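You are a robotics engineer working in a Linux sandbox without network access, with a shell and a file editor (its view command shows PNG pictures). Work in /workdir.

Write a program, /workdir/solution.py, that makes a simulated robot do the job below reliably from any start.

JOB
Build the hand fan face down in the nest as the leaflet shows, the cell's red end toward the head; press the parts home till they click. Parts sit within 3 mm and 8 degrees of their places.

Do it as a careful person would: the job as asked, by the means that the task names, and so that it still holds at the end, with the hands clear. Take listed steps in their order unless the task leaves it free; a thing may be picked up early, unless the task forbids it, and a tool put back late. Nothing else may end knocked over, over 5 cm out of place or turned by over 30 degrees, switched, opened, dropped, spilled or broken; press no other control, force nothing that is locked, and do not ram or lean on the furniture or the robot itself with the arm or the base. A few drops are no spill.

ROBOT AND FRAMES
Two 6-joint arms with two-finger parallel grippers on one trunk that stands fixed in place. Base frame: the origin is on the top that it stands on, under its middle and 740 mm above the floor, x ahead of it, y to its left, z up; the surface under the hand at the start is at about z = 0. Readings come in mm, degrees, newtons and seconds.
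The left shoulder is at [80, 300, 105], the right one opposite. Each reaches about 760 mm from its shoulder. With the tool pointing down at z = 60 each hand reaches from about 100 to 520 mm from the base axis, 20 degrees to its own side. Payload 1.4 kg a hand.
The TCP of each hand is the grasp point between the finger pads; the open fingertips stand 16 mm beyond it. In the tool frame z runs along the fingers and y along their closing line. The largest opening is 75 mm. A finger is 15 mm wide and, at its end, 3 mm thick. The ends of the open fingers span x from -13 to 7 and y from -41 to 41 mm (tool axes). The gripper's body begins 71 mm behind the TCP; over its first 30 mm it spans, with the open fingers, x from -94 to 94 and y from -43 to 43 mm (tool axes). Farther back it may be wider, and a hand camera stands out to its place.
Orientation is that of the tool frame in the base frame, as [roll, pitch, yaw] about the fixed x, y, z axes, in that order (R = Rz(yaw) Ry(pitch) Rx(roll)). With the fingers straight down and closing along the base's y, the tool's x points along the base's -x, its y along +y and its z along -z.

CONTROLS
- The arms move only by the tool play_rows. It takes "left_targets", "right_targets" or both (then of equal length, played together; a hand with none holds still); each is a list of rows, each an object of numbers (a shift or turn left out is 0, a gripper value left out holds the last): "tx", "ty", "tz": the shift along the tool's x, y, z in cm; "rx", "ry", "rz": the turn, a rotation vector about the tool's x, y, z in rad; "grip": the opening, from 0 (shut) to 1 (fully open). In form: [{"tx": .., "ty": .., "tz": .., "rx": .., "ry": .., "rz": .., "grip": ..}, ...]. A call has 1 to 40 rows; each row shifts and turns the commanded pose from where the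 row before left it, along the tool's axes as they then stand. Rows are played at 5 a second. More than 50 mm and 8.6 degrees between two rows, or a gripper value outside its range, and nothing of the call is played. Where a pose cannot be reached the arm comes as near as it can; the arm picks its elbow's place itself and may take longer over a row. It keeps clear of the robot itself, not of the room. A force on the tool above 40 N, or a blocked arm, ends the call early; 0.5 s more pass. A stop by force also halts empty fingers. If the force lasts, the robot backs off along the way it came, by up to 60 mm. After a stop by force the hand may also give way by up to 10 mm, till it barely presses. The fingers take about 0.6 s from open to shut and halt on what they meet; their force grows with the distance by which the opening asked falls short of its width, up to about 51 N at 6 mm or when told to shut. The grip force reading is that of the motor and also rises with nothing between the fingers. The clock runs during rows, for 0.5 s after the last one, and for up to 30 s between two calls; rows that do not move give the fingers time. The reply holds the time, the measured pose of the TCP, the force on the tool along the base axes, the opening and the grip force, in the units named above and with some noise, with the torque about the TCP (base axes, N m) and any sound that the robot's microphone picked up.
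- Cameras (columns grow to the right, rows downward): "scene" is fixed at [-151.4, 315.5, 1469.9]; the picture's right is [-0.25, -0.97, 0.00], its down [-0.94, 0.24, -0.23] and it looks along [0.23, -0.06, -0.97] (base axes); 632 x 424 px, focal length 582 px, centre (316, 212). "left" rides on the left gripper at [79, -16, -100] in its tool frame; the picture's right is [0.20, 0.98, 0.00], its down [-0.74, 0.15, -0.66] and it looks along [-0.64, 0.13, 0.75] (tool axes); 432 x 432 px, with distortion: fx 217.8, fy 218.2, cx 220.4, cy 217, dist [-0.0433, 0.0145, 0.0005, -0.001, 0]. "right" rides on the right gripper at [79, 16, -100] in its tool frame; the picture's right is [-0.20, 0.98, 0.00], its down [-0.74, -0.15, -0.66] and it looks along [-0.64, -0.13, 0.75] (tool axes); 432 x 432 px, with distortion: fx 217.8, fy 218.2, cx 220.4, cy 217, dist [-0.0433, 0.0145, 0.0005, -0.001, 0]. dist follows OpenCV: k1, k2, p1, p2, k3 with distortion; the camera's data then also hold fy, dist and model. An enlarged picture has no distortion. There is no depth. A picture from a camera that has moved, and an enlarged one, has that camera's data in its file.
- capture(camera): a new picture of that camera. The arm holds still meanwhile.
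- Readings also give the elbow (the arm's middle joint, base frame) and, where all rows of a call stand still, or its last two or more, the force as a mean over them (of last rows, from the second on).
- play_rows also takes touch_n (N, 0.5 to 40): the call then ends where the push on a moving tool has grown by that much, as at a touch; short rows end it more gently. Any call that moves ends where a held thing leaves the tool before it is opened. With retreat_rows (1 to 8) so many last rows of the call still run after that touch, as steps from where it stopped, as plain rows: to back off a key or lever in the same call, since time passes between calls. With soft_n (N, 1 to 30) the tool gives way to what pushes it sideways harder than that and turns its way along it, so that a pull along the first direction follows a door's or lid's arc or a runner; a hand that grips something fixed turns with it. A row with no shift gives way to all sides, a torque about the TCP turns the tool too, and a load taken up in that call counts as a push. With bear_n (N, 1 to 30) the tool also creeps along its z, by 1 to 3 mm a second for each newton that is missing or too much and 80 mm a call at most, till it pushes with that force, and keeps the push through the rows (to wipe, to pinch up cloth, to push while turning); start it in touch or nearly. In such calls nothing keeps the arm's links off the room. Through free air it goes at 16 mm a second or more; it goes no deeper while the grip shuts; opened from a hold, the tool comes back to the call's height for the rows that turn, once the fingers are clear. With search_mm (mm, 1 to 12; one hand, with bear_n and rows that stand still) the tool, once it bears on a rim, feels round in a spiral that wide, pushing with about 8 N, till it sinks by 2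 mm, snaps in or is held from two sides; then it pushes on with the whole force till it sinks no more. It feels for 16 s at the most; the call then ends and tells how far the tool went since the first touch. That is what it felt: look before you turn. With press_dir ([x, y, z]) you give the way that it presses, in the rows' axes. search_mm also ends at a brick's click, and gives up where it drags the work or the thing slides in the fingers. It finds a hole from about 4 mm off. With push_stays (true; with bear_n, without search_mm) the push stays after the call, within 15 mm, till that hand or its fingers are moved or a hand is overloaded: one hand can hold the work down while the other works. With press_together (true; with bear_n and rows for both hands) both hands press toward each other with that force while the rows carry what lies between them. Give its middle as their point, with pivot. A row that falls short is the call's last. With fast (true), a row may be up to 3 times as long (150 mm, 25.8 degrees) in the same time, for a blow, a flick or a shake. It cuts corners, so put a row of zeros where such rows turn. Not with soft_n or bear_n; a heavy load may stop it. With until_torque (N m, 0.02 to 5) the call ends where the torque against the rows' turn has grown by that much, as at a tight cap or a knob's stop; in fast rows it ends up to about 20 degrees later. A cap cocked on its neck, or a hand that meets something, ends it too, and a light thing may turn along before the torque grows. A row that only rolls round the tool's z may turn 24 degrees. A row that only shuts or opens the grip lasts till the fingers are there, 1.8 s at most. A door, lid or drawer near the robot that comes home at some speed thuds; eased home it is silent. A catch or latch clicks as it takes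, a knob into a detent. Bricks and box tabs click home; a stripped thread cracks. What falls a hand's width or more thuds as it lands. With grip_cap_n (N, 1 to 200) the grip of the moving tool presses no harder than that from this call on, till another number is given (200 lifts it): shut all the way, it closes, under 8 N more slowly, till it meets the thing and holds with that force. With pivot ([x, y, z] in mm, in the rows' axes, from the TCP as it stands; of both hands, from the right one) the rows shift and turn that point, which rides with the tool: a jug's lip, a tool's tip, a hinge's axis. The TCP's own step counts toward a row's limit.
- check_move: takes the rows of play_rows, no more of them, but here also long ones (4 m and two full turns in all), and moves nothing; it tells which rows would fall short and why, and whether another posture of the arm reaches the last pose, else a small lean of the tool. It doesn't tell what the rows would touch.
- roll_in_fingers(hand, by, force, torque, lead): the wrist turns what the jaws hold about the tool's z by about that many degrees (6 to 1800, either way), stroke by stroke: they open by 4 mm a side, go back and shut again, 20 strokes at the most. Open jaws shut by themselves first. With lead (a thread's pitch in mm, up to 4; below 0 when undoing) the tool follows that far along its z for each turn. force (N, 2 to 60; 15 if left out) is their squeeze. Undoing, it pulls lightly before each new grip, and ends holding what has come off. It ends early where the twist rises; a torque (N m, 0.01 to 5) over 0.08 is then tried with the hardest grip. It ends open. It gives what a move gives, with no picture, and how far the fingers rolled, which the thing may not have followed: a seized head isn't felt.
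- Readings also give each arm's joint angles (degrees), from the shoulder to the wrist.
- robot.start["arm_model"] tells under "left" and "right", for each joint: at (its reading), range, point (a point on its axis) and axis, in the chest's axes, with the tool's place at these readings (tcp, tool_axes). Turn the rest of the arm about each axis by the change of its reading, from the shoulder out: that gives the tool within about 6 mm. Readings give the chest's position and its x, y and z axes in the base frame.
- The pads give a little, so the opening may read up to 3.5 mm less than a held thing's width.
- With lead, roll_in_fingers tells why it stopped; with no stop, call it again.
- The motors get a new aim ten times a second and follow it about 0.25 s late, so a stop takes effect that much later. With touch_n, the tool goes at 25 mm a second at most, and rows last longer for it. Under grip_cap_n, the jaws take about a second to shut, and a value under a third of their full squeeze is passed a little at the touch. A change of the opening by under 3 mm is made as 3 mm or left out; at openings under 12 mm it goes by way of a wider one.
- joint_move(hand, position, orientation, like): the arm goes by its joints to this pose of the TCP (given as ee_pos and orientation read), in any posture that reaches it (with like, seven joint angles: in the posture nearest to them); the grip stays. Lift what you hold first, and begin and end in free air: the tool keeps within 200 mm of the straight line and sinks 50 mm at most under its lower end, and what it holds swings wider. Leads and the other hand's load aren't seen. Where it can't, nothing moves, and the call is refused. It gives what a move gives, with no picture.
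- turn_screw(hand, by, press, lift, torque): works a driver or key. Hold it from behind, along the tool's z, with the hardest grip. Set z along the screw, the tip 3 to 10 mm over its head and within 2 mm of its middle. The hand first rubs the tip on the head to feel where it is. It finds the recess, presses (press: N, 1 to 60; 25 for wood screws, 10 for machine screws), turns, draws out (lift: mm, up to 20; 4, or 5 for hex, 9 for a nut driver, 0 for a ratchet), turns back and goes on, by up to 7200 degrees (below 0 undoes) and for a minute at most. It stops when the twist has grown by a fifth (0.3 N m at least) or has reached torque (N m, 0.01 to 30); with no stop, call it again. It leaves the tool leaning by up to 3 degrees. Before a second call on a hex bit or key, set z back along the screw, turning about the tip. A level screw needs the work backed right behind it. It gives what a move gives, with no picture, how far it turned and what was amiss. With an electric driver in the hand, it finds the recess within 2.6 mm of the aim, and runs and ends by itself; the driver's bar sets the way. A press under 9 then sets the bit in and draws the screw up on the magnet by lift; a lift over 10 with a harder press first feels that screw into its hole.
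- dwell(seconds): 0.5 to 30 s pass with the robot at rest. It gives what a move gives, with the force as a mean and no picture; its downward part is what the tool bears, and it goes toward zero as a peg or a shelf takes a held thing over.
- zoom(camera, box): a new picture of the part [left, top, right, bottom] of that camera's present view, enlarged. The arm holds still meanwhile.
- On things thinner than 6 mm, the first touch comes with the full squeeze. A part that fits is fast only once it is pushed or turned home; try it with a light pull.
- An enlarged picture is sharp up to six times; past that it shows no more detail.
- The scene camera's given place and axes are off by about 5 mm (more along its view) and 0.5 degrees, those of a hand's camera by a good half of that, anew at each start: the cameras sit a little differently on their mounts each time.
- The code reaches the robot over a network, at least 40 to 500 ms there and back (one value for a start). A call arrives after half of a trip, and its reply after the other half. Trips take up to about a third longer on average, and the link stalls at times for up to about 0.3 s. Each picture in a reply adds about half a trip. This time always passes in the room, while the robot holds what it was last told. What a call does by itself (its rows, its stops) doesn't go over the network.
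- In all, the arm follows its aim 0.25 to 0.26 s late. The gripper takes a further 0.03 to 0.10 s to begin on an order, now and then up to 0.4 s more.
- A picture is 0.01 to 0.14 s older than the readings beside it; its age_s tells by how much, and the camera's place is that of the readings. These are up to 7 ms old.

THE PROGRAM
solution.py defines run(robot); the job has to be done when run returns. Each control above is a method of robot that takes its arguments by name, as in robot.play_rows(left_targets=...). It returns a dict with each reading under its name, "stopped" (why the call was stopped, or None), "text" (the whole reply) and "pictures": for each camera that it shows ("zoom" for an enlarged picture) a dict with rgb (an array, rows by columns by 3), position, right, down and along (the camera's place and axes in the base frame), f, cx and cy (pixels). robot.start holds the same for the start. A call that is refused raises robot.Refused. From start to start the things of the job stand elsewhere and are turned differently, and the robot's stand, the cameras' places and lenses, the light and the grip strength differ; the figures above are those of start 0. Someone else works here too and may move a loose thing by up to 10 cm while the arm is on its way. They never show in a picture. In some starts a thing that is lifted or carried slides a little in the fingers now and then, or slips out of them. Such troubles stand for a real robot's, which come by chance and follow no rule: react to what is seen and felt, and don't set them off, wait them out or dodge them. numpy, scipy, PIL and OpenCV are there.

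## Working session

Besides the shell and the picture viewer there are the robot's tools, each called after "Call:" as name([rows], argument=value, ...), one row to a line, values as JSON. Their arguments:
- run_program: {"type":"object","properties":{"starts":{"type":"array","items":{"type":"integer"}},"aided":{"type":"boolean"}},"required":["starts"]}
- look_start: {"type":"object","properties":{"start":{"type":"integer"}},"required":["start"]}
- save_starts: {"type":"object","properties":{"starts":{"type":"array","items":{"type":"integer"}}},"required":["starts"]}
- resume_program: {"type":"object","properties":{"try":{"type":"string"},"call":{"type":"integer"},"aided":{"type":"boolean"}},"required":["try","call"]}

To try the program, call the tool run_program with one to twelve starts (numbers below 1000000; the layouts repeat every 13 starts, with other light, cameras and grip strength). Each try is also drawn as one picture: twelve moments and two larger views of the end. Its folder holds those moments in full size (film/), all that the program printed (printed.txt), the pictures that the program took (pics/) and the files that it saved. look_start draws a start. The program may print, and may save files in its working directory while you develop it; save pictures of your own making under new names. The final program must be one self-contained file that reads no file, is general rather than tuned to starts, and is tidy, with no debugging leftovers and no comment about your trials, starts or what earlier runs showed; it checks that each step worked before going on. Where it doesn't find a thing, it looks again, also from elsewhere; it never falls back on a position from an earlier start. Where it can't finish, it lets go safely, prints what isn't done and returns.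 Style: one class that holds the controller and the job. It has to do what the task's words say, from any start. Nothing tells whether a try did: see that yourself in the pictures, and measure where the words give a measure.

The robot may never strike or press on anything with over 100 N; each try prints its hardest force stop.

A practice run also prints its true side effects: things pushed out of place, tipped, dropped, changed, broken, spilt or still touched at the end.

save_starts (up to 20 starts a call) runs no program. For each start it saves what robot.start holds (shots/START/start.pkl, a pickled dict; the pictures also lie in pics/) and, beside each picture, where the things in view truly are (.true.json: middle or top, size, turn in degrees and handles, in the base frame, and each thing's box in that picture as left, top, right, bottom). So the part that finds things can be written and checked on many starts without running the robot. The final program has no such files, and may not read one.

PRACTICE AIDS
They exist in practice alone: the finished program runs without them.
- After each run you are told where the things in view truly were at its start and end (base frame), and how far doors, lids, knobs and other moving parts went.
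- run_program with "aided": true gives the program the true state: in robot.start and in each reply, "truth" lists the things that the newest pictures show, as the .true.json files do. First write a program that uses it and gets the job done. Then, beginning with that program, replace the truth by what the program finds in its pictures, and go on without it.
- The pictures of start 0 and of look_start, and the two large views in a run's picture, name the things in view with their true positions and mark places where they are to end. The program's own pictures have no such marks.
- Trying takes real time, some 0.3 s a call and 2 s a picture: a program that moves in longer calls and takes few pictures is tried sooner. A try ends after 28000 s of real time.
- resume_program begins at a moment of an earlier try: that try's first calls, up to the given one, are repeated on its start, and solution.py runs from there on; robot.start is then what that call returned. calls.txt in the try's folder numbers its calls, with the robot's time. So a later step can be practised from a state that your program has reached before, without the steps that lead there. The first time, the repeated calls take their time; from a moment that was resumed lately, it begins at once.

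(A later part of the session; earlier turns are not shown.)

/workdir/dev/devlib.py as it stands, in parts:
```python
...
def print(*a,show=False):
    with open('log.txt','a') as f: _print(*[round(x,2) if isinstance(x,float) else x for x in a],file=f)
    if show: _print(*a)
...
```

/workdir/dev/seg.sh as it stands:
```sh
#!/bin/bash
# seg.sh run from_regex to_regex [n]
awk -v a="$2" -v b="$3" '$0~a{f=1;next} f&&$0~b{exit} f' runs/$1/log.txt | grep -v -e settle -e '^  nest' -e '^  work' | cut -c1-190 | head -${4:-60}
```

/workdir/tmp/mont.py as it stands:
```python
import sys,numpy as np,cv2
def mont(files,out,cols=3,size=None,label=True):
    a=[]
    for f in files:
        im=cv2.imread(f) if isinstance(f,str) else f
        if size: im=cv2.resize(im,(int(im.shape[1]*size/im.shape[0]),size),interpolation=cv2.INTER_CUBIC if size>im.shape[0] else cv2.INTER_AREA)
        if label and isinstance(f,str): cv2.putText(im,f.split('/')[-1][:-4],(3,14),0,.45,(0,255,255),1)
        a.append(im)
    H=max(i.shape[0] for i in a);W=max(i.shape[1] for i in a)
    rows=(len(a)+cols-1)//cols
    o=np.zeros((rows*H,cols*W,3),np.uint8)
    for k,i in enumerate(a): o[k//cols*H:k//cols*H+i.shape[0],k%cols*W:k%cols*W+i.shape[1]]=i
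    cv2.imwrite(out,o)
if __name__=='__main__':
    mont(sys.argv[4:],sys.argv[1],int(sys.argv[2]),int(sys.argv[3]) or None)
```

View /workdir/tmp/m.png

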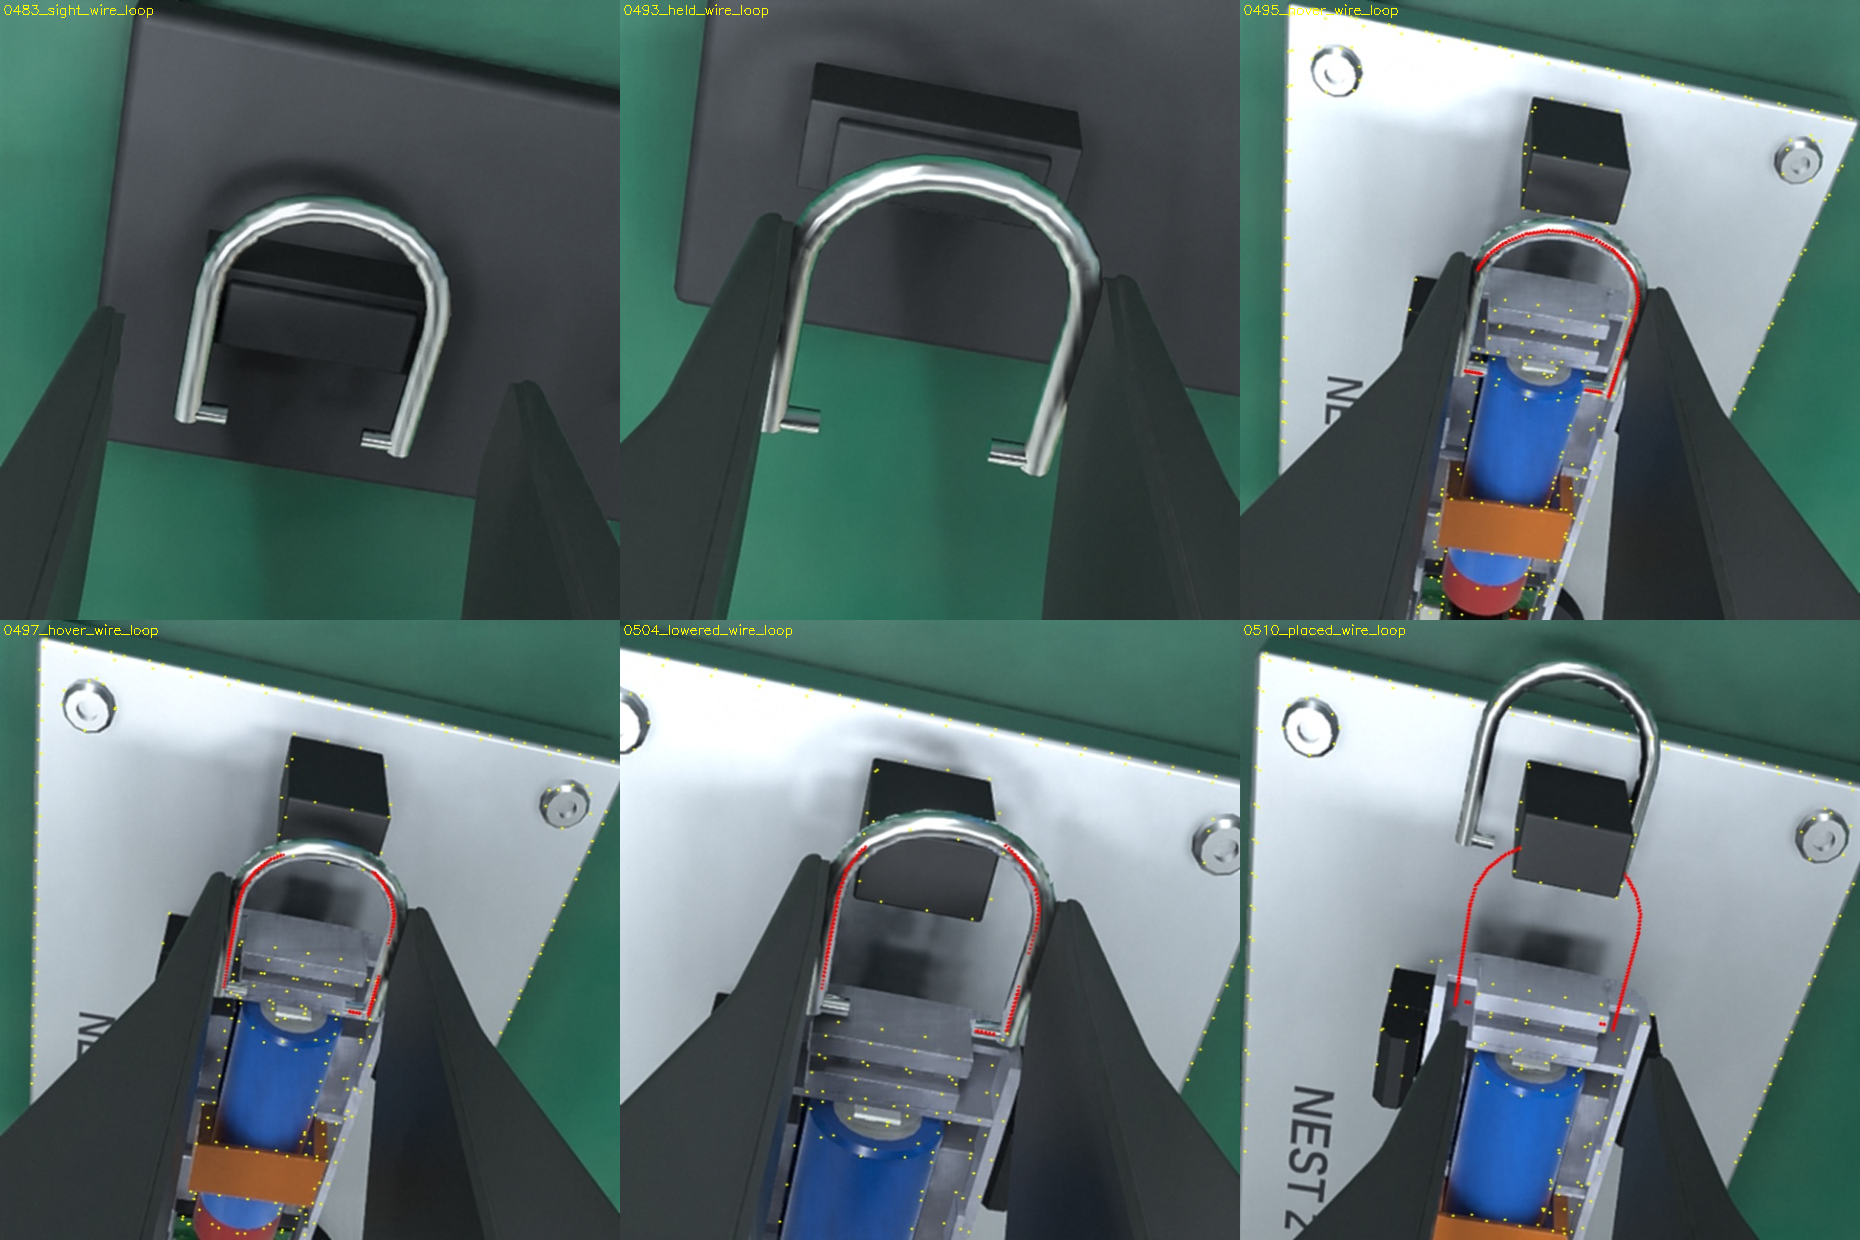

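```bash
cd /workdir && cat > tmp/slids.py <<'E'
import re,glob,sys
for d in sorted(glob.glob(sys.argv[1])):
    L=[l.rstrip() for l in open(d+'/log.txt') if 'settle' not in l]
    part='';prev=''
    for i,l in enumerate(L):
        if l.startswith('plan'): part=l
        if 'SLID' in l:
            p=next(x for x in L[i-1::-1] if not x.startswith(('  nest','  work')))
            print(d[-2:],part[5:30].ljust(26),p.split()[0].ljust(7),l[10:])
E
python3 tmp/slids.py 'runs/036_*'
```

```text
15 motor left relay 0.81 15   grip    [ 0.16 -0.11 -2.44  0.01 -0.11 -0.27] 0.52 30.65 0.62 45.05 SLID
15 cell clamp left direct 0.  grip    [ 0.27  0.09 -2.26  0.91  0.28 -1.16] 0.6 36.8 0.67 48.95 SLID
15 wire loop left direct 0.7  grip    [ 1.73 -0.89 -2.73  1.99  4.27  2.84] 0.38 23.71 0.45 36.75 SLID
15 wire loop left direct 0.8  ==      [-5.89  1.47  6.19 -2.6  -8.96  0.63] 0.11 -18.52 0.46 33.99 SLID
17 motor left direct 0.99 0   visual  [-2.28  0.52  3.59 -0.42 -0.67 -0.  ] 0.53 26.25 0.68 39.07 SLID
17 motor left direct 0.99 0   grip    [-2.02 -0.31  2.87  0.84 -4.17  0.06] 0.4 14.46 0.69 40.16 SLID
17 cell clamp right relay 0.  grip    [ 0.31 -0.13 -2.43 -0.29  1.52 -0.44] 0.51 28.95 0.6 39.34 SLID
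18 driver board left direct   ==      [ 2.78 -0.67 -4.5   0.03  3.72  0.05] 0.46 36.79 0.58 62.28 SLID
18 driver board left direct   visual  [ 3.84 -1.4  -3.39  0.64  6.93 -0.66] 0.33 16.25 0.44 42.4 SLID
18 driver board left direct   #490    [ -7.79   2.67   9.67   0.47 -12.4    0.64] 0.25 1.0 0.5 43.66 SLID
19 cell left direct 0.94 0    ==      [ -4.28  -0.04   1.46   0.57 -25.29  -0.31] 0.35 19.83 0.63 63.26 SLID
19 wire loop left direct 0.9  in      [-5.21  1.32  7.95 -2.31 -7.11 -0.07] 0.35 16.81 0.42 33.14 SLID
20 motor left relay 0.65 0    grip    [ 0.68 -0.36 -3.07 -0.09  0.32 -0.18] 0.42 15.26 0.53 25.52 SLID
20 wire loop left direct 0.7  grip    [-1.1   0.45  1.9  -3.09  9.85 -0.65] 0.26 2.76 0.41 23.9 SLID
20 trim ring left direct 0.9  grip    [ 1.01  0.04 -1.24 -0.05  0.01 -0.05] 0.49 202.08 0.59 293.7 SLID
22 motor left direct 0.99 0   grip    [-1.5   0.12  4.62  0.53  4.33 -0.21] 0.49 22.85 0.61 35.01 SLID
22 motor left direct 0.99 0   visual  [-2.96  0.46  4.44  0.32 -0.2  -0.03] 0.56 29.55 0.73 46.51 SLID
22 motor left direct 0.99 0   in      [-4.52  1.07  5.24 -0.58 -4.09 -0.01] 0.53 26.8 0.65 37.09 SLID
22 motor left direct 0.99 0   grip    [ 5.31 -1.78  3.82 -0.34  5.69 -0.2 ] 0.24 -0.55 0.43 23.22 SLID
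22 motor left direct 0.99 0   ==      [ 9.53  0.57  7.08 -0.24  3.3   0.1 ] 0.23 -2.32 0.46 31.24 SLID
22 motor left direct 0.99 0   in      [ 9.05 -1.48  2.31  0.23 -2.56  0.26] 0.15 -13.55 0.5 36.8 SLID
23 cooler tile left direct 0  grip    [-5.32  0.62  6.35 -0.16 -4.19 -0.35] 0.58 22.92 0.77 32.41 SLID
23 motor left relay 0.46 31   in      [ 1.99 -0.23 -3.05 -0.25 -0.24 -0.19] 0.66 38.39 0.73 50.67 SLID
23 motor left direct 0.99 0   in      [-2.6   0.66  4.61 -0.09  1.77  0.08] 0.62 32.99 0.73 42.71 SLID
23 motor left direct 0.99 0   visual  [-2.57  0.41  4.94  0.53  2.32 -0.06] 0.54 25.17 0.64 34.96 SLID
```

```bash
cd /workdir && dev/seg.sh 036_start23 "built front housing" "built cooler" 22; echo; dev/seg.sh 036_start15 "built front housing" "built cooler" 52;  echo; dev/seg.sh 036_start18 "built frame" "XXX" 60
```

```text
plan cooler tile left direct 0.95 0
  sight [ 1.52  0.99 -0.79  0.48  0.26  0.3 ] 0.76 r 193.72 free z -1.4
  grip 18.9 20 off [-0.21  0.27  0.41] [-0.21  0.41  0.33]
  in hand [-5.32  0.62  6.35 -0.16 -4.19 -0.35] 0.58 22.92 0.77 32.41 SLID
== checkpoint 153 over cooler tile t 372 cpu 45
  in hand [ 0.04  0.04 -0.    0.03 -0.13  0.02] 0.74 30.92 0.8 34.17 
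  in hand [ 0.04  0.02  0.01 -0.01  0.12  0.07] 0.72 29.37 0.76 32.11 
  start [ 0.74 -0.43  8.12] dipped [0.03 0.18 5.01]
  slid [1.37 0.61 4.73]
  lowered [1.37 0.61 4.73] [0.3 0.1 0.4]
  visual gap [0.62 0.64 4.55] encoder [0.64 1.07 4.68] yaw -0.0 0.66
  placed [ 0.07  0.29 -0.2   0.92 -0.72  0.87] 0.73 42.5 0.71 45.69 

plan cooler tile left direct 0.94 0
  sight [ 0.26  0.08 -0.77  0.36 -0.18  0.06] 0.76 r 195.95 free z -0.79
  grip 19.0 20 off [-0.67 -0.28 -0.66] [-0.56 -0.28 -0.76]
  in hand [ 1.12  0.14  0.11 -0.65 -0.01  0.91] 0.74 35.88 0.76 36.71 
== checkpoint 174 over cooler tile t 439 cpu 45
  in hand [-0.07 -0.02 -0.04 -0.03 -0.47 -0.08] 0.77 37.26 0.77 37.45 
  in hand [ 0.   -0.    0.01 -0.04 -0.16 -0.03] 0.73 34.81 0.72 32.61 
  start [ 0.84 -0.09  7.54] dipped [ 0.59 -0.26  6.3 ]
  slid [0.84 0.27 6.02]
  lowered [0.84 0.27 6.02] [-0.4 -0.3  3.5]
  visual gap [ 0.64 -0.32  5.66] encoder [0.73 0.21 5.75] yaw 0.3 0.71
  in hand [-0.02 -0.01 -0.   -0.03 -0.16 -0.13] 0.73 35.18 0.68 31.89 
  in hand [-0.02  0.01 -0.01 -0.03 -0.15 -0.03] 0.74 35.39 0.71 34.7 
  start [0.61 0.49 7.65] dipped [0.44 0.41 5.91]
  slid [ 0.26 -0.2   5.8 ]
  lowered [ 0.26 -0.2   5.8 ] [1.6 0.5 3. ]
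  visual gap [0.1  0.06 5.77] encoder [ 0.05 -0.51  5.84] yaw 0.2 0.7
  in hand [ 0.    0.    0.01 -0.03 -0.03 -0.09] 0.74 35.44 0.75 36.03 
  in hand [-0.   -0.    0.01 -0.03  0.02 -0.12] 0.72 34.34 0.75 30.88 
  start [ 0.18 -0.04  8.24] dipped [-0.18 -0.02  6.49]
  slid [-0.5  -0.81  5.81]
  lowered [-0.5  -0.81  5.81] [ 1.4 -0.3  4.3]
  visual gap [-1.32 -0.75  5.26] encoder [-0.09 -0.93  5.81] yaw 0.4 0.69
  in hand [-0.   -0.    0.01 -0.02 -0.04 -0.12] 0.72 34.43 0.71 32.53 
  in hand [-0.02  0.02 -0.02  0.02 -0.1  -0.1 ] 0.77 37.41 0.77 37.48 
  start [ 0.68 -0.57  7.6 ] dipped [ 0.41 -0.51  6.53]
  slid [0.79 0.42 6.13]
  lowered [0.79 0.42 6.13] [0.8 0.1 5. ]
  visual gap [ 2.1  -0.15  5.81] encoder [ 0.69 -0.19  6.14] yaw 0.2 0.69
  in hand [ 0.01  0.01  0.01 -0.02  0.   -0.05] 0.73 34.72 0.69 31.49 
  in hand [-0.    0.    0.   -0.05  0.01  0.01] 0.73 34.55 0.67 30.32 
  start [ 0.58 -0.31  7.2 ] dipped [0.33 0.21 6.67]
  slid [0.68 0.19 6.37]
  lowered [0.68 0.19 6.37] [ 0.1 -0.4  5.2]
  visual gap [0.92 0.47 5.69] encoder [ 0.4  -0.22  6.26] yaw 0.1 0.68
  in hand [ 0.   -0.01  0.01 -0.05  0.03 -0.03] 0.74 35.2 0.75 36.24 
  in hand [ 0.    0.01  0.01 -0.03  0.02 -0.03] 0.72 34.01 0.72 33.76 
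  start [ 0.33 -0.35  7.46] dipped [ 0.82 -0.2   5.74]
  slid [ 0.84 -0.93  5.65]
  lowered [ 0.84 -0.93  5.65] [ 2.3 -0.1  3.3]
  visual gap [ 0.86 -1.68  5.34] encoder [ 0.87 -1.02  5.77] yaw 0.3 0.69
  placed [  0.76  -3.01   1.83 -16.8   -1.06  -0.26] 0.46 22.22 0.75 53.13 ASKEW
centre
  placed [ 0.02  0.87  0.61  0.5  -0.42  1.67] 0.63 37.47 0.69 38.55 

plan driver board left direct 0.94 0
  sight [ 0.45  1.65  0.48 -0.24  0.09 -0.16] 0.52 r 248.05 free z 0.25
  grip 10.8 11.6 off [-0.27  0.02  0.07] [-0.07 -0.19  0.07]
  in hand [ 0.07 -0.11  0.05 -0.13  0.59  0.03] 0.56 52.9 0.55 51.32 
== checkpoint 404 over driver board t 859 cpu 65
  in hand [ 2.78 -0.67 -4.5   0.03  3.72  0.05] 0.46 36.79 0.58 62.28 SLID
  in hand [-0.01  0.05 -0.02 -0.02 -0.03  0.14] 0.38 25.1 0.38 33.75 
  start [0.29 0.41 8.17] dipped [0.31 0.33 6.33]
  slid [ 0.41 -0.01  5.9 ]
  lowered [ 0.41 -0.01  5.9 ] [ 0.5 -1.2  6.6]
  visual gap [ 0.35 -0.95  6.07] encoder [ 0.5  -0.44  5.7 ] yaw 0.0 0.49
  in hand [ 3.84 -1.4  -3.39  0.64  6.93 -0.66] 0.33 16.25 0.44 42.4 SLID
  in hand [-0.08 -0.18 -0.   -0.05  0.14  0.01] 0.42 38.16 0.42 39.46 
  start [-0.19 -1.74  8.08] dipped [-0.21 -1.86  7.87]
  slid [ 0.57 -2.09  7.66]
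  lowered [ 0.57 -2.09  7.66] [-4.9  0.1  9.1]
  visual gap [-1.42 -0.96  7.61] encoder [-0.66 -0.47  7.44] yaw -0.3 0.39
  in hand [ 0.   -0.03  0.01  0.    0.02 -0.  ] 0.41 35.89 0.41 36.54 
  in hand [ 0.01 -0.02  0.01 -0.02  0.05 -0.02] 0.41 36.52 0.41 36.46 
  start [ 0.98 -1.28  7.94] dipped [ 0.85 -1.42  7.53]
  slid [ 0.49 -1.19  7.22]
  lowered [ 0.49 -1.19  7.22] [-9.2 -2.3  9.7]
  visual gap [-0.91 -0.98  7.37] encoder [ 0.3  -0.63  6.99] yaw -0.4 0.38
  in hand [-0.   -0.01  0.   -0.01  0.06 -0.06] 0.41 37.29 0.42 37.81 
  in hand [ 0.   -0.    0.   -0.01  0.02 -0.06] 0.41 36.32 0.41 35.99 
  start [ 1.   -2.71  7.67] dipped [ 0.89 -2.74  7.36]
  slid [ 0.34 -2.33  7.41]
  lowered [ 0.34 -2.33  7.41] [-14.4  -4.7   3.5]
  visual gap [ 0.41 -1.07  7.24] encoder [-0.78 -0.56  7.55] yaw -0.0 0.39
  in hand [ 0.01 -0.01  0.01 -0.01  0.03 -0.11] 0.41 36.63 0.41 35.91 
  in hand [ 0.01 -0.01  0.01 -0.    0.02 -0.04] 0.41 36.35 0.41 36.91 
  start [ 1.25 -0.53  8.07] dipped [ 1.15 -0.64  7.86]
  slid [ 0.94 -0.8   7.65]
  lowered [ 0.94 -0.8   7.65] [-16.1  -8.6   7.5]
  visual gap [ 0.78 -1.07  7.07] encoder [ 0.75 -1.18  7.23] yaw 0.2 0.39
  in hand [ 0.01 -0.    0.01 -0.01  0.04 -0.02] 0.41 36.79 0.41 37.07 
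  in hand [ 0.01  0.    0.01 -0.    0.05 -0.01] 0.42 38.42 0.42 37.83 
  start [0.06 0.72 8.05] dipped [-0.19  0.87  7.73]
  slid [-0.07  0.88  7.54]
  lowered [-0.07  0.88  7.54] [-11.2  -8.4   7.2]
  visual gap [ 0.38 -1.06  6.97] encoder [ 2.38 -0.03  6.65] yaw 0.2 0.39
  #490  heard: pop
  in hand [ -7.79   2.67   9.67   0.47 -12.4    0.64] 0.25 1.0 0.5 43.66 SLID
plan driver board left direct 0.85 0
  sight [-1.03  1.91  0.05  0.3   0.19  0.29] 0.58 r 299.2 free z 0.26
  grip 11.0 11.6 off [-0.27 -0.2  -0.1 ] [-0.65  0.01 -0.81]
  in hand [-1.19  0.04 -0.13  0.34 -1.    0.81] 0.54 49.19 0.54 48.4 
== checkpoint 508 over driver board t 1096 cpu 80
  in hand [-0.02  0.05 -0.03  0.01 -0.05 -0.05] 0.61 59.62 0.61 59.7 
  in hand [ 0.    0.01 -0.    0.01 -0.1  -0.11] 0.61 59.78 0.61 59.13 
  start [0.26 0.5  8.19] dipped [-0.27  0.2   5.13]
  slid [0.34 0.48 3.25]
  slid [-0.25  0.6   2.84]
  lowered [-0.09 -0.14  2.33] [-0.2 -0.5  8.2]
  visual gap [-0.52  0.52  2.33] encoder [-0.87  0.84  2.33] yaw 0.4 0.59
  placed [ 0.01  0.07  2.94 -1.34 -0.32  0.71] 0.15 -28.86 0.18 -18.53 
TROUBLE the driver board is not in its seat
== checkpoint 525 trouble t 1133 cpu 83
doubt [296.6  174.65   8.  ] 50
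  blob [288.83 251.79   8.  ] 34.5
```

```bash
cd /workdir && d=runs/036_start23; e=runs/036_start18; python3 tmp/mont.py tmp/m.png 4 470 $(ls $d/my/*sight_cooler*.png | head -1) $(ls $d/my/*held_cooler*.png|head -1) $(ls $d/ov/*hover_cooler*|tail -1) $(ls $d/ov/*lowered_cooler*|tail -1) $(ls $e/my/*sight_driver*.png | head -1) $(ls $e/my/*held_driver*.png|head -1) $(ls $e/ov/*hover_driver*|head -3) $(ls $e/ov/*lowered_driver*|head -3)
```

```text
(no output)
```

View /workdir/tmp/m.png

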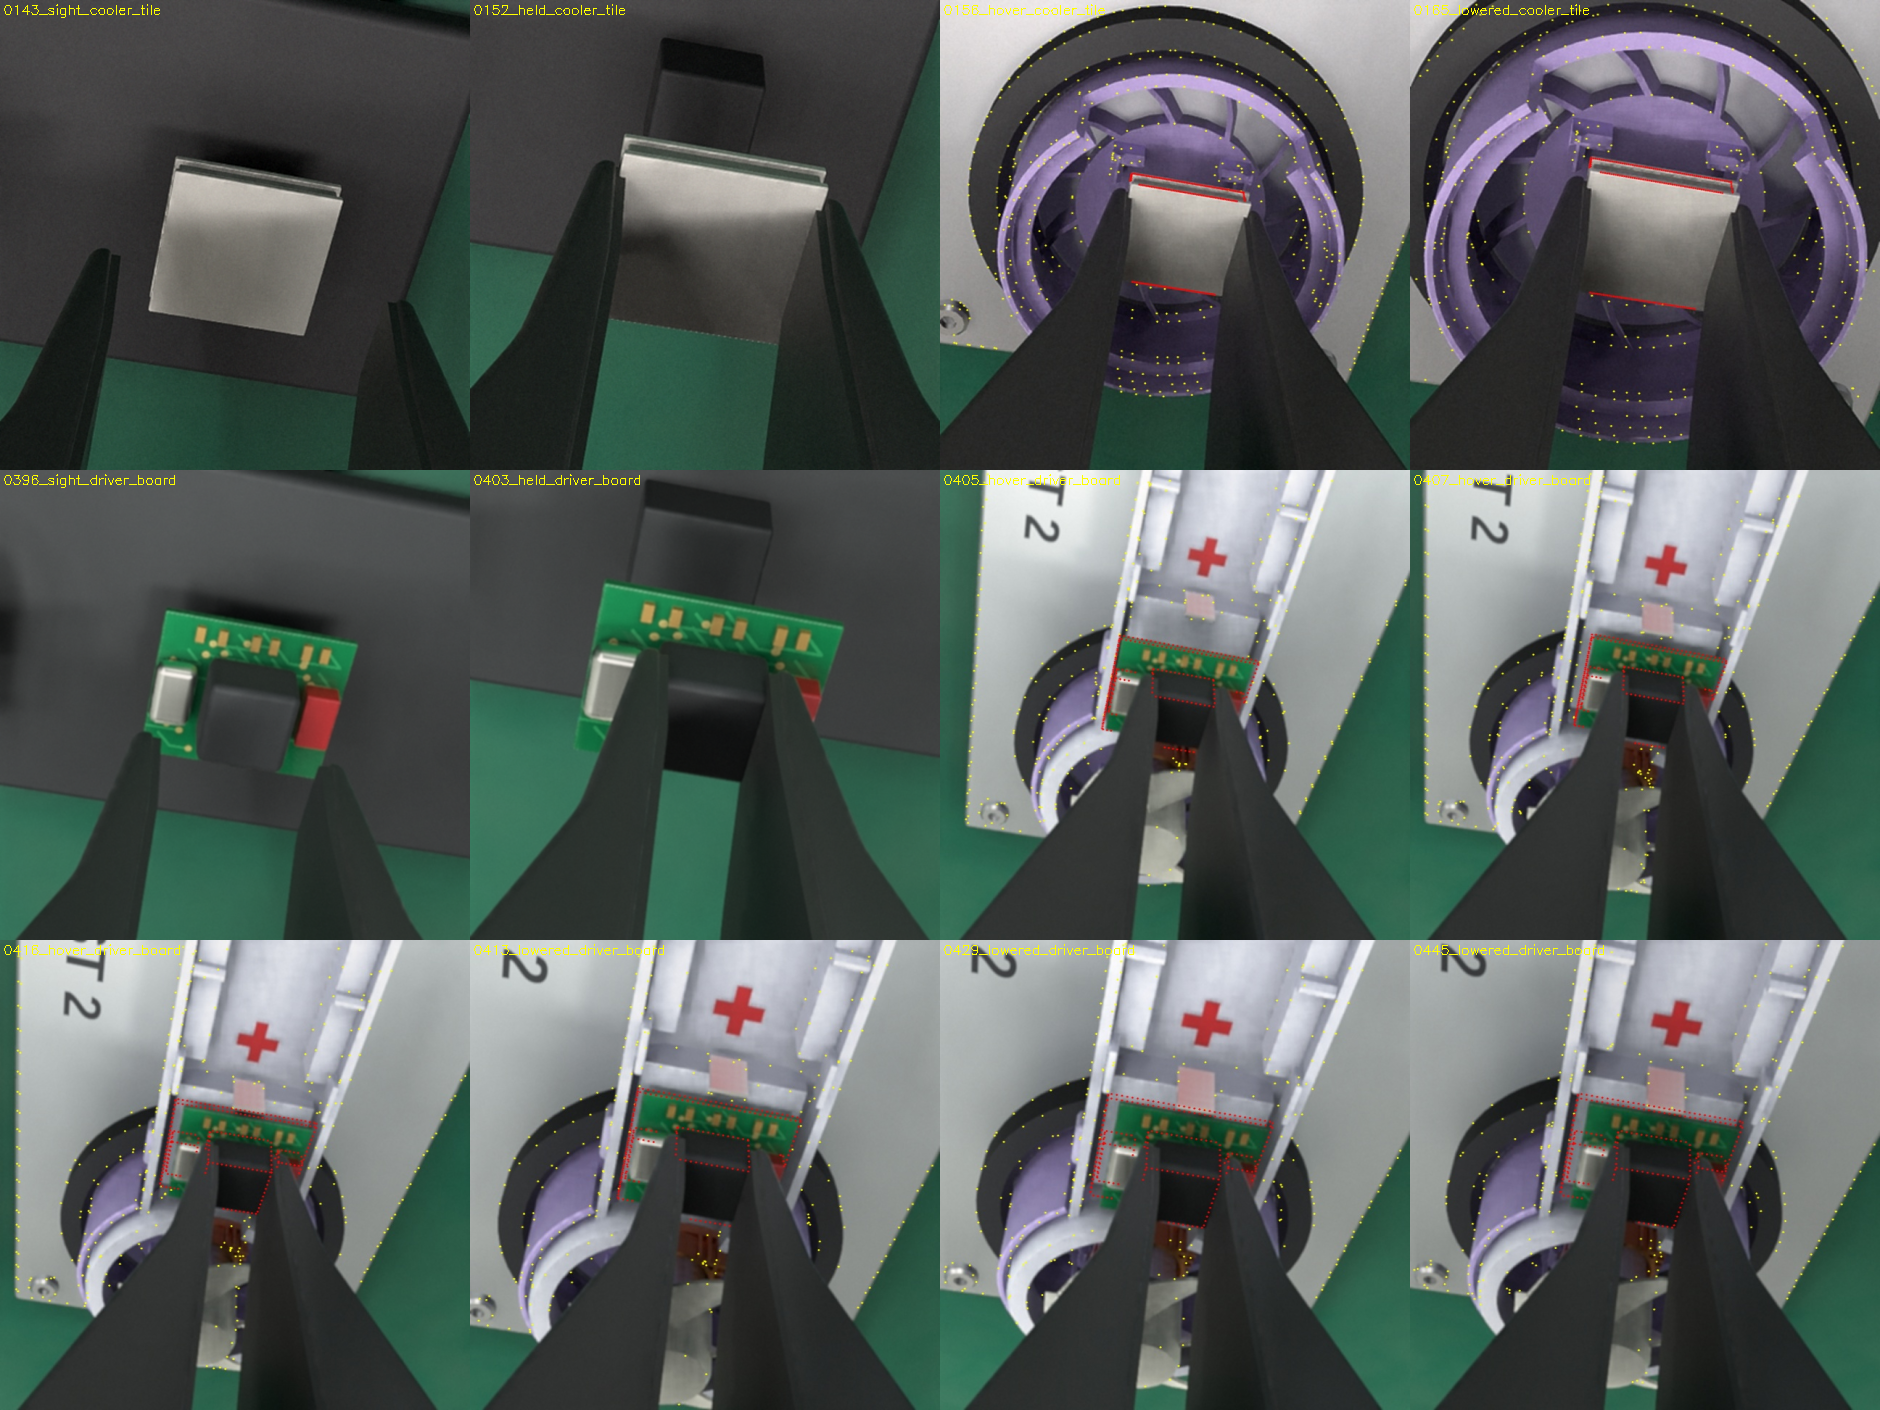

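```bash
cd /workdir && for s in 16 20; do echo "#### $s"; dev/seg.sh 036_start$s "built frame" "built cell" 100 | grep -v "in hand \[ *-\?0\.[01].* *-\?0\.[01]"; done
```

```text
#### 16
plan driver board right direct 0.94 0
  sight [ 0.5   1.61 -0.37  0.06  0.15 -0.13] 0.66 r 290.53 free z -0.81
  grip 10.7 11.6 off [0.01 0.74 0.84] [0.21 0.74 0.36]
== checkpoint 435 over driver board t 933 cpu 80
  in hand [-0.   -0.04 -0.01  0.01  0.06  0.05] 0.6 64.72 0.61 66.35 
  start [-0.89  0.59  9.  ] dipped [ 0.76 -0.65  3.75]
  slid [-0.96  1.51  3.19]
  lowered [-1.11  1.45  2.03] [-0.8 -0.4  4. ]
  visual gap [ 0.68 -2.06  2.09] encoder [ 0.7  -1.74  2.01] yaw -0.1 0.64
  placed [-0.15  1.7   2.11  4.34  0.01 -0.07] 0.48 64.38 0.62 103.97 ASKEW
  push 24 [-0.94  1.75 -2.48] [ 0.2  0.7 24.5]
  placed [ 0.54  0.89  3.67  3.42 -0.27  0.05] 0.55 83.18 0.61 98.84 
  push 29 [-1.19  1.09 -5.1 ] [-1.   0.2 25.8]
  placed [0.52 0.91 3.65 3.5  0.03 0.06] 0.58 94.55 0.63 108.11 
  push 29 [-1.43  0.74 -5.41] [-0.1 -0.3 25.3]
  placed [ 0.5   0.82  3.56  3.49 -0.14  0.08] 0.58 93.47 0.63 106.61 
  grip 10.7 11.6 off [ 0.4   0.35 -0.19] [ 0.5   0.35 -0.09]
  in hand [-0.2  -0.06 -0.04  0.53 -0.61  0.21] 0.61 63.5 0.67 74.55 
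== checkpoint 503 over driver board t 1052 cpu 87
  in hand [ 0.34 -0.02  0.2   0.04 -0.29 -0.01] 0.55 53.11 0.63 66.0 
  start [-0.38  0.97  8.34] dipped [ 0.63 -0.08  3.93]
  slid [ 0.85 -0.27  3.22]
  lowered [ 0.12 -0.22  2.57] [1.7 0.8 6. ]
  visual gap [-1.37  0.71  1.98] encoder [-0.48  0.17  2.41] yaw 0.2 0.59
  placed [-0.37 -0.41 -0.19  0.78  0.22 -3.04] 0.57 79.19 0.6 95.56 
  #531  heard: snap
  push 14 [-0.72  0.82 -1.28] [ 0.  -0.3 18.2]
== checkpoint 533 built driver board t 1108 cpu 91
plan cell right direct 0.71 0
  sight [ 0.49 -1.88 -0.67 -0.19 -0.13 -0.23] 0.79 r 321.29 free z -0.79
  grip 16.8 18 off [-0.06 -1.22 -0.43] [ 0.33 -1.51 -0.33]
  in hand [ 0.96 -0.19 -0.09 -0.14  0.09 -0.16] 0.73 96.62 0.74 97.17 
== checkpoint 548 over cell t 1134 cpu 92
  start [-0.59  0.59 15.19] dipped [ 0.69 -1.14 10.49]
  slid [ 0.59 -1.13 10.18]
  lowered [ 0.59 -1.13 10.18] [2.1 1.4 4.5]
  visual gap [-0.64 -0.58 10.32] encoder [-0.85 -0.4  10.23] yaw -0.2 0.7
  start [-0.39  0.8  14.95] dipped [ 1.11 -0.63  9.95]
  slid [ 0.58 -0.65 10.35]
  lowered [ 0.58 -0.65 10.35] [0.9 1.3 3.8]
  visual gap [-0.54 -0.61 10.44] encoder [-0.36 -0.42 10.42] yaw -0.2 0.7
  in hand [ 0.   -0.01 -0.   -0.02  0.04  0.04] 0.71 91.04 0.71 91.31 
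  start [-0.45  0.46 14.89] dipped [ 0.36 -1.23  9.85]
  slid [-0.01 -0.8  10.05]
  lowered [-0.01 -0.8  10.05] [ 1.4 -1.   4.7]
  visual gap [-1.56  0.18 10.4 ] encoder [-0.39  0.2  10.17] yaw 0.1 0.71
  start [-0.62  0.77 15.09] dipped [ 0.97 -0.79  9.91]
  slid [-0.1  -0.71  6.27]
  slid [ 0.35 -0.82  4.8 ]
  lowered [ 0.54 -0.26  4.56] [0.  0.3 2. ]
  visual gap [ 0.98 -0.3   4.77] encoder [ 0.03 -0.48  4.53] yaw -0.1 0.69
  placed [-0.1   0.15  5.51  1.4  -0.23 -0.34] 0.7 94.37 0.75 105.47 
  #600  heard: snap
  push 9 [ 0.78 -0.72 -6.25] [-0.6  0.2  6.1]
#### 20
plan driver board left direct 0.84 0
  sight [0.38 0.28 0.11 0.08 0.47 0.04] 0.59 r 166.83 free z 0.32
  grip 10.8 11.6 off [-0.25 -0.12 -0.03] [-0.25 -0.12 -0.13]
  in hand [ 1.2   0.11  0.04  0.16 -0.61  0.53] 0.63 67.88 0.64 69.35 
== checkpoint 434 over driver board t 861 cpu 68
  start [0.36 1.04 8.86] dipped [-0.47  0.06  5.33]
  slid [0.99 0.24 1.85]
  lowered [ 1.44 -0.    1.72] [ 0.  -1.1  4.3]
  visual gap [2.31 1.18 2.02] encoder [2.67 0.97 1.86] yaw 0.2 0.63
  placed [ 1.33  0.92  2.43  3.82  0.19 -1.  ] 0.38 39.61 0.55 91.15 ASKEW
  push 24 [-0.44 -0.7  -2.3 ] [ 0.4 -0.3 24.9]
  placed [ 1.28  0.68  2.74  3.69 -0.23 -1.13] 0.38 40.67 0.54 91.54 ASKEW
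  push 29 [-2.19  0.11 -5.  ] [ 0.8  0.2 27.4]
  placed [ 1.3   0.66  2.5   3.73  0.23 -1.13] 0.5 77.1 0.56 95.76 ASKEW
  push 29 [-1.11 -0.35 -5.1 ] [-1.  -0.2 27.2]
  placed [ 1.29  0.53  2.47  3.74  0.37 -0.96] 0.38 39.99 0.56 96.38 ASKEW
  grip 10.8 11.6 off [-0.42 -0.04  0.18] [-0.42 -0.04  0.18]
  in hand [ 0.79  0.05  0.09 -0.5  -1.35  0.29] 0.63 67.45 0.64 68.32 
== checkpoint 512 over driver board t 998 cpu 75
  in hand [-0.   -0.    0.01  0.01  0.07 -0.06] 0.59 61.04 0.61 63.9 
  start [0.46 0.25 7.94] dipped [-0.01 -0.85  3.36]
  slid [-0.83 -0.5   2.36]
  lowered [-0.38 -0.46  1.13] [ 1.9 -0.9  5.6]
  visual gap [ 0.4  -0.52  1.11] encoder [0.91 0.39 1.12] yaw 0.2 0.63
  placed [ 0.24 -0.19 -0.01  0.28  0.55  0.65] 0.57 97.09 0.6 106.75 
  #545  heard: snap
  push 14 [ 0.39 -0.36 -0.68] [-0.4 -0.3 16.5]
== checkpoint 547 built driver board t 1056 cpu 79
plan cell left direct 0.75 0
  sight [ 0.92 -2.01 -1.2   0.4   0.14 -0.07] 0.75 r 154.01 free z -1.37
  grip 16.8 18 off [ 0.1  -1.12  0.71] [ 0.29 -1.49  0.79]
  in hand [ 0.61  0.2  -0.23  0.13  0.11 -0.07] 0.68 86.36 0.7 89.02 
== checkpoint 562 over cell t 1080 cpu 80
  start [ 1.4   0.64 15.47] dipped [ 0.76 -0.77 11.11]
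  slid [ 1.06 -0.86 10.46]
  lowered [ 1.06 -0.86 10.46] [-0.7 -0.8  3.2]
  visual gap [-1.05 -1.5  10.63] encoder [-0.86 -1.2  10.48] yaw -0.1 0.61
  in hand [-0.   -0.02  0.02 -0.   -0.    0.02] 0.62 73.64 0.63 74.78 
  start [ 0.23  0.23 15.29] dipped [-0.61 -1.03 10.64]
  slid [-0.51 -0.39 11.12]
  lowered [-0.51 -0.39 11.12] [ 1.4 -0.4  3.8]
  visual gap [-0.35  0.7  11.  ] encoder [-0.29  0.12 10.83] yaw -0.1 0.66
  start [ 0.47 -0.31 15.29] dipped [-0.21 -1.16 10.46]
  slid [-1.06 -0.44 10.47]
  lowered [-1.06 -0.44 10.47] [0.9 0.1 3.9]
  visual gap [-2.24 -0.34 10.38] encoder [-0.53  0.89 10.02] yaw -0.3 0.65
  in hand [-0.   -0.01 -0.    0.   -0.    0.15] 0.64 78.66 0.65 79.23 
  start [ 0.78  0.54 15.16] dipped [-0.22 -0.58 10.99]
  slid [-0.17 -0.53  6.1 ]
  slid [-0.26 -0.32  5.54]
  lowered [-0.65 -0.27  4.86] [-0.1 -0.9  3.1]
  visual gap [0.74 0.26 4.8 ] encoder [-0.4   0.42  4.76] yaw 0.1 0.64
  placed [-0.06  0.12  5.3   1.28  0.03  0.36] 0.67 87.28 0.7 94.42 
  #639  heard: snap
  push 9 [-0.28  0.45 -6.22] [-0.2 -0.1  7.1]
```

```bash
cd /workdir && d=runs/036_start16; e=runs/036_start20; python3 tmp/mont.py tmp/m.png 4 470 $(ls $d/ov/*lowered_driver*|head -1) $(ls $d/my/*placed_driver*png|head -2) $(ls $d/ov/*lowered_cell.*|head -1) $(ls $e/ov/*lowered_driver*|head -1) $(ls $e/my/*placed_driver*png|head -2)  $(ls $e/ov/*lowered_cell.*|head -1)
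```

```text
(no output)
```

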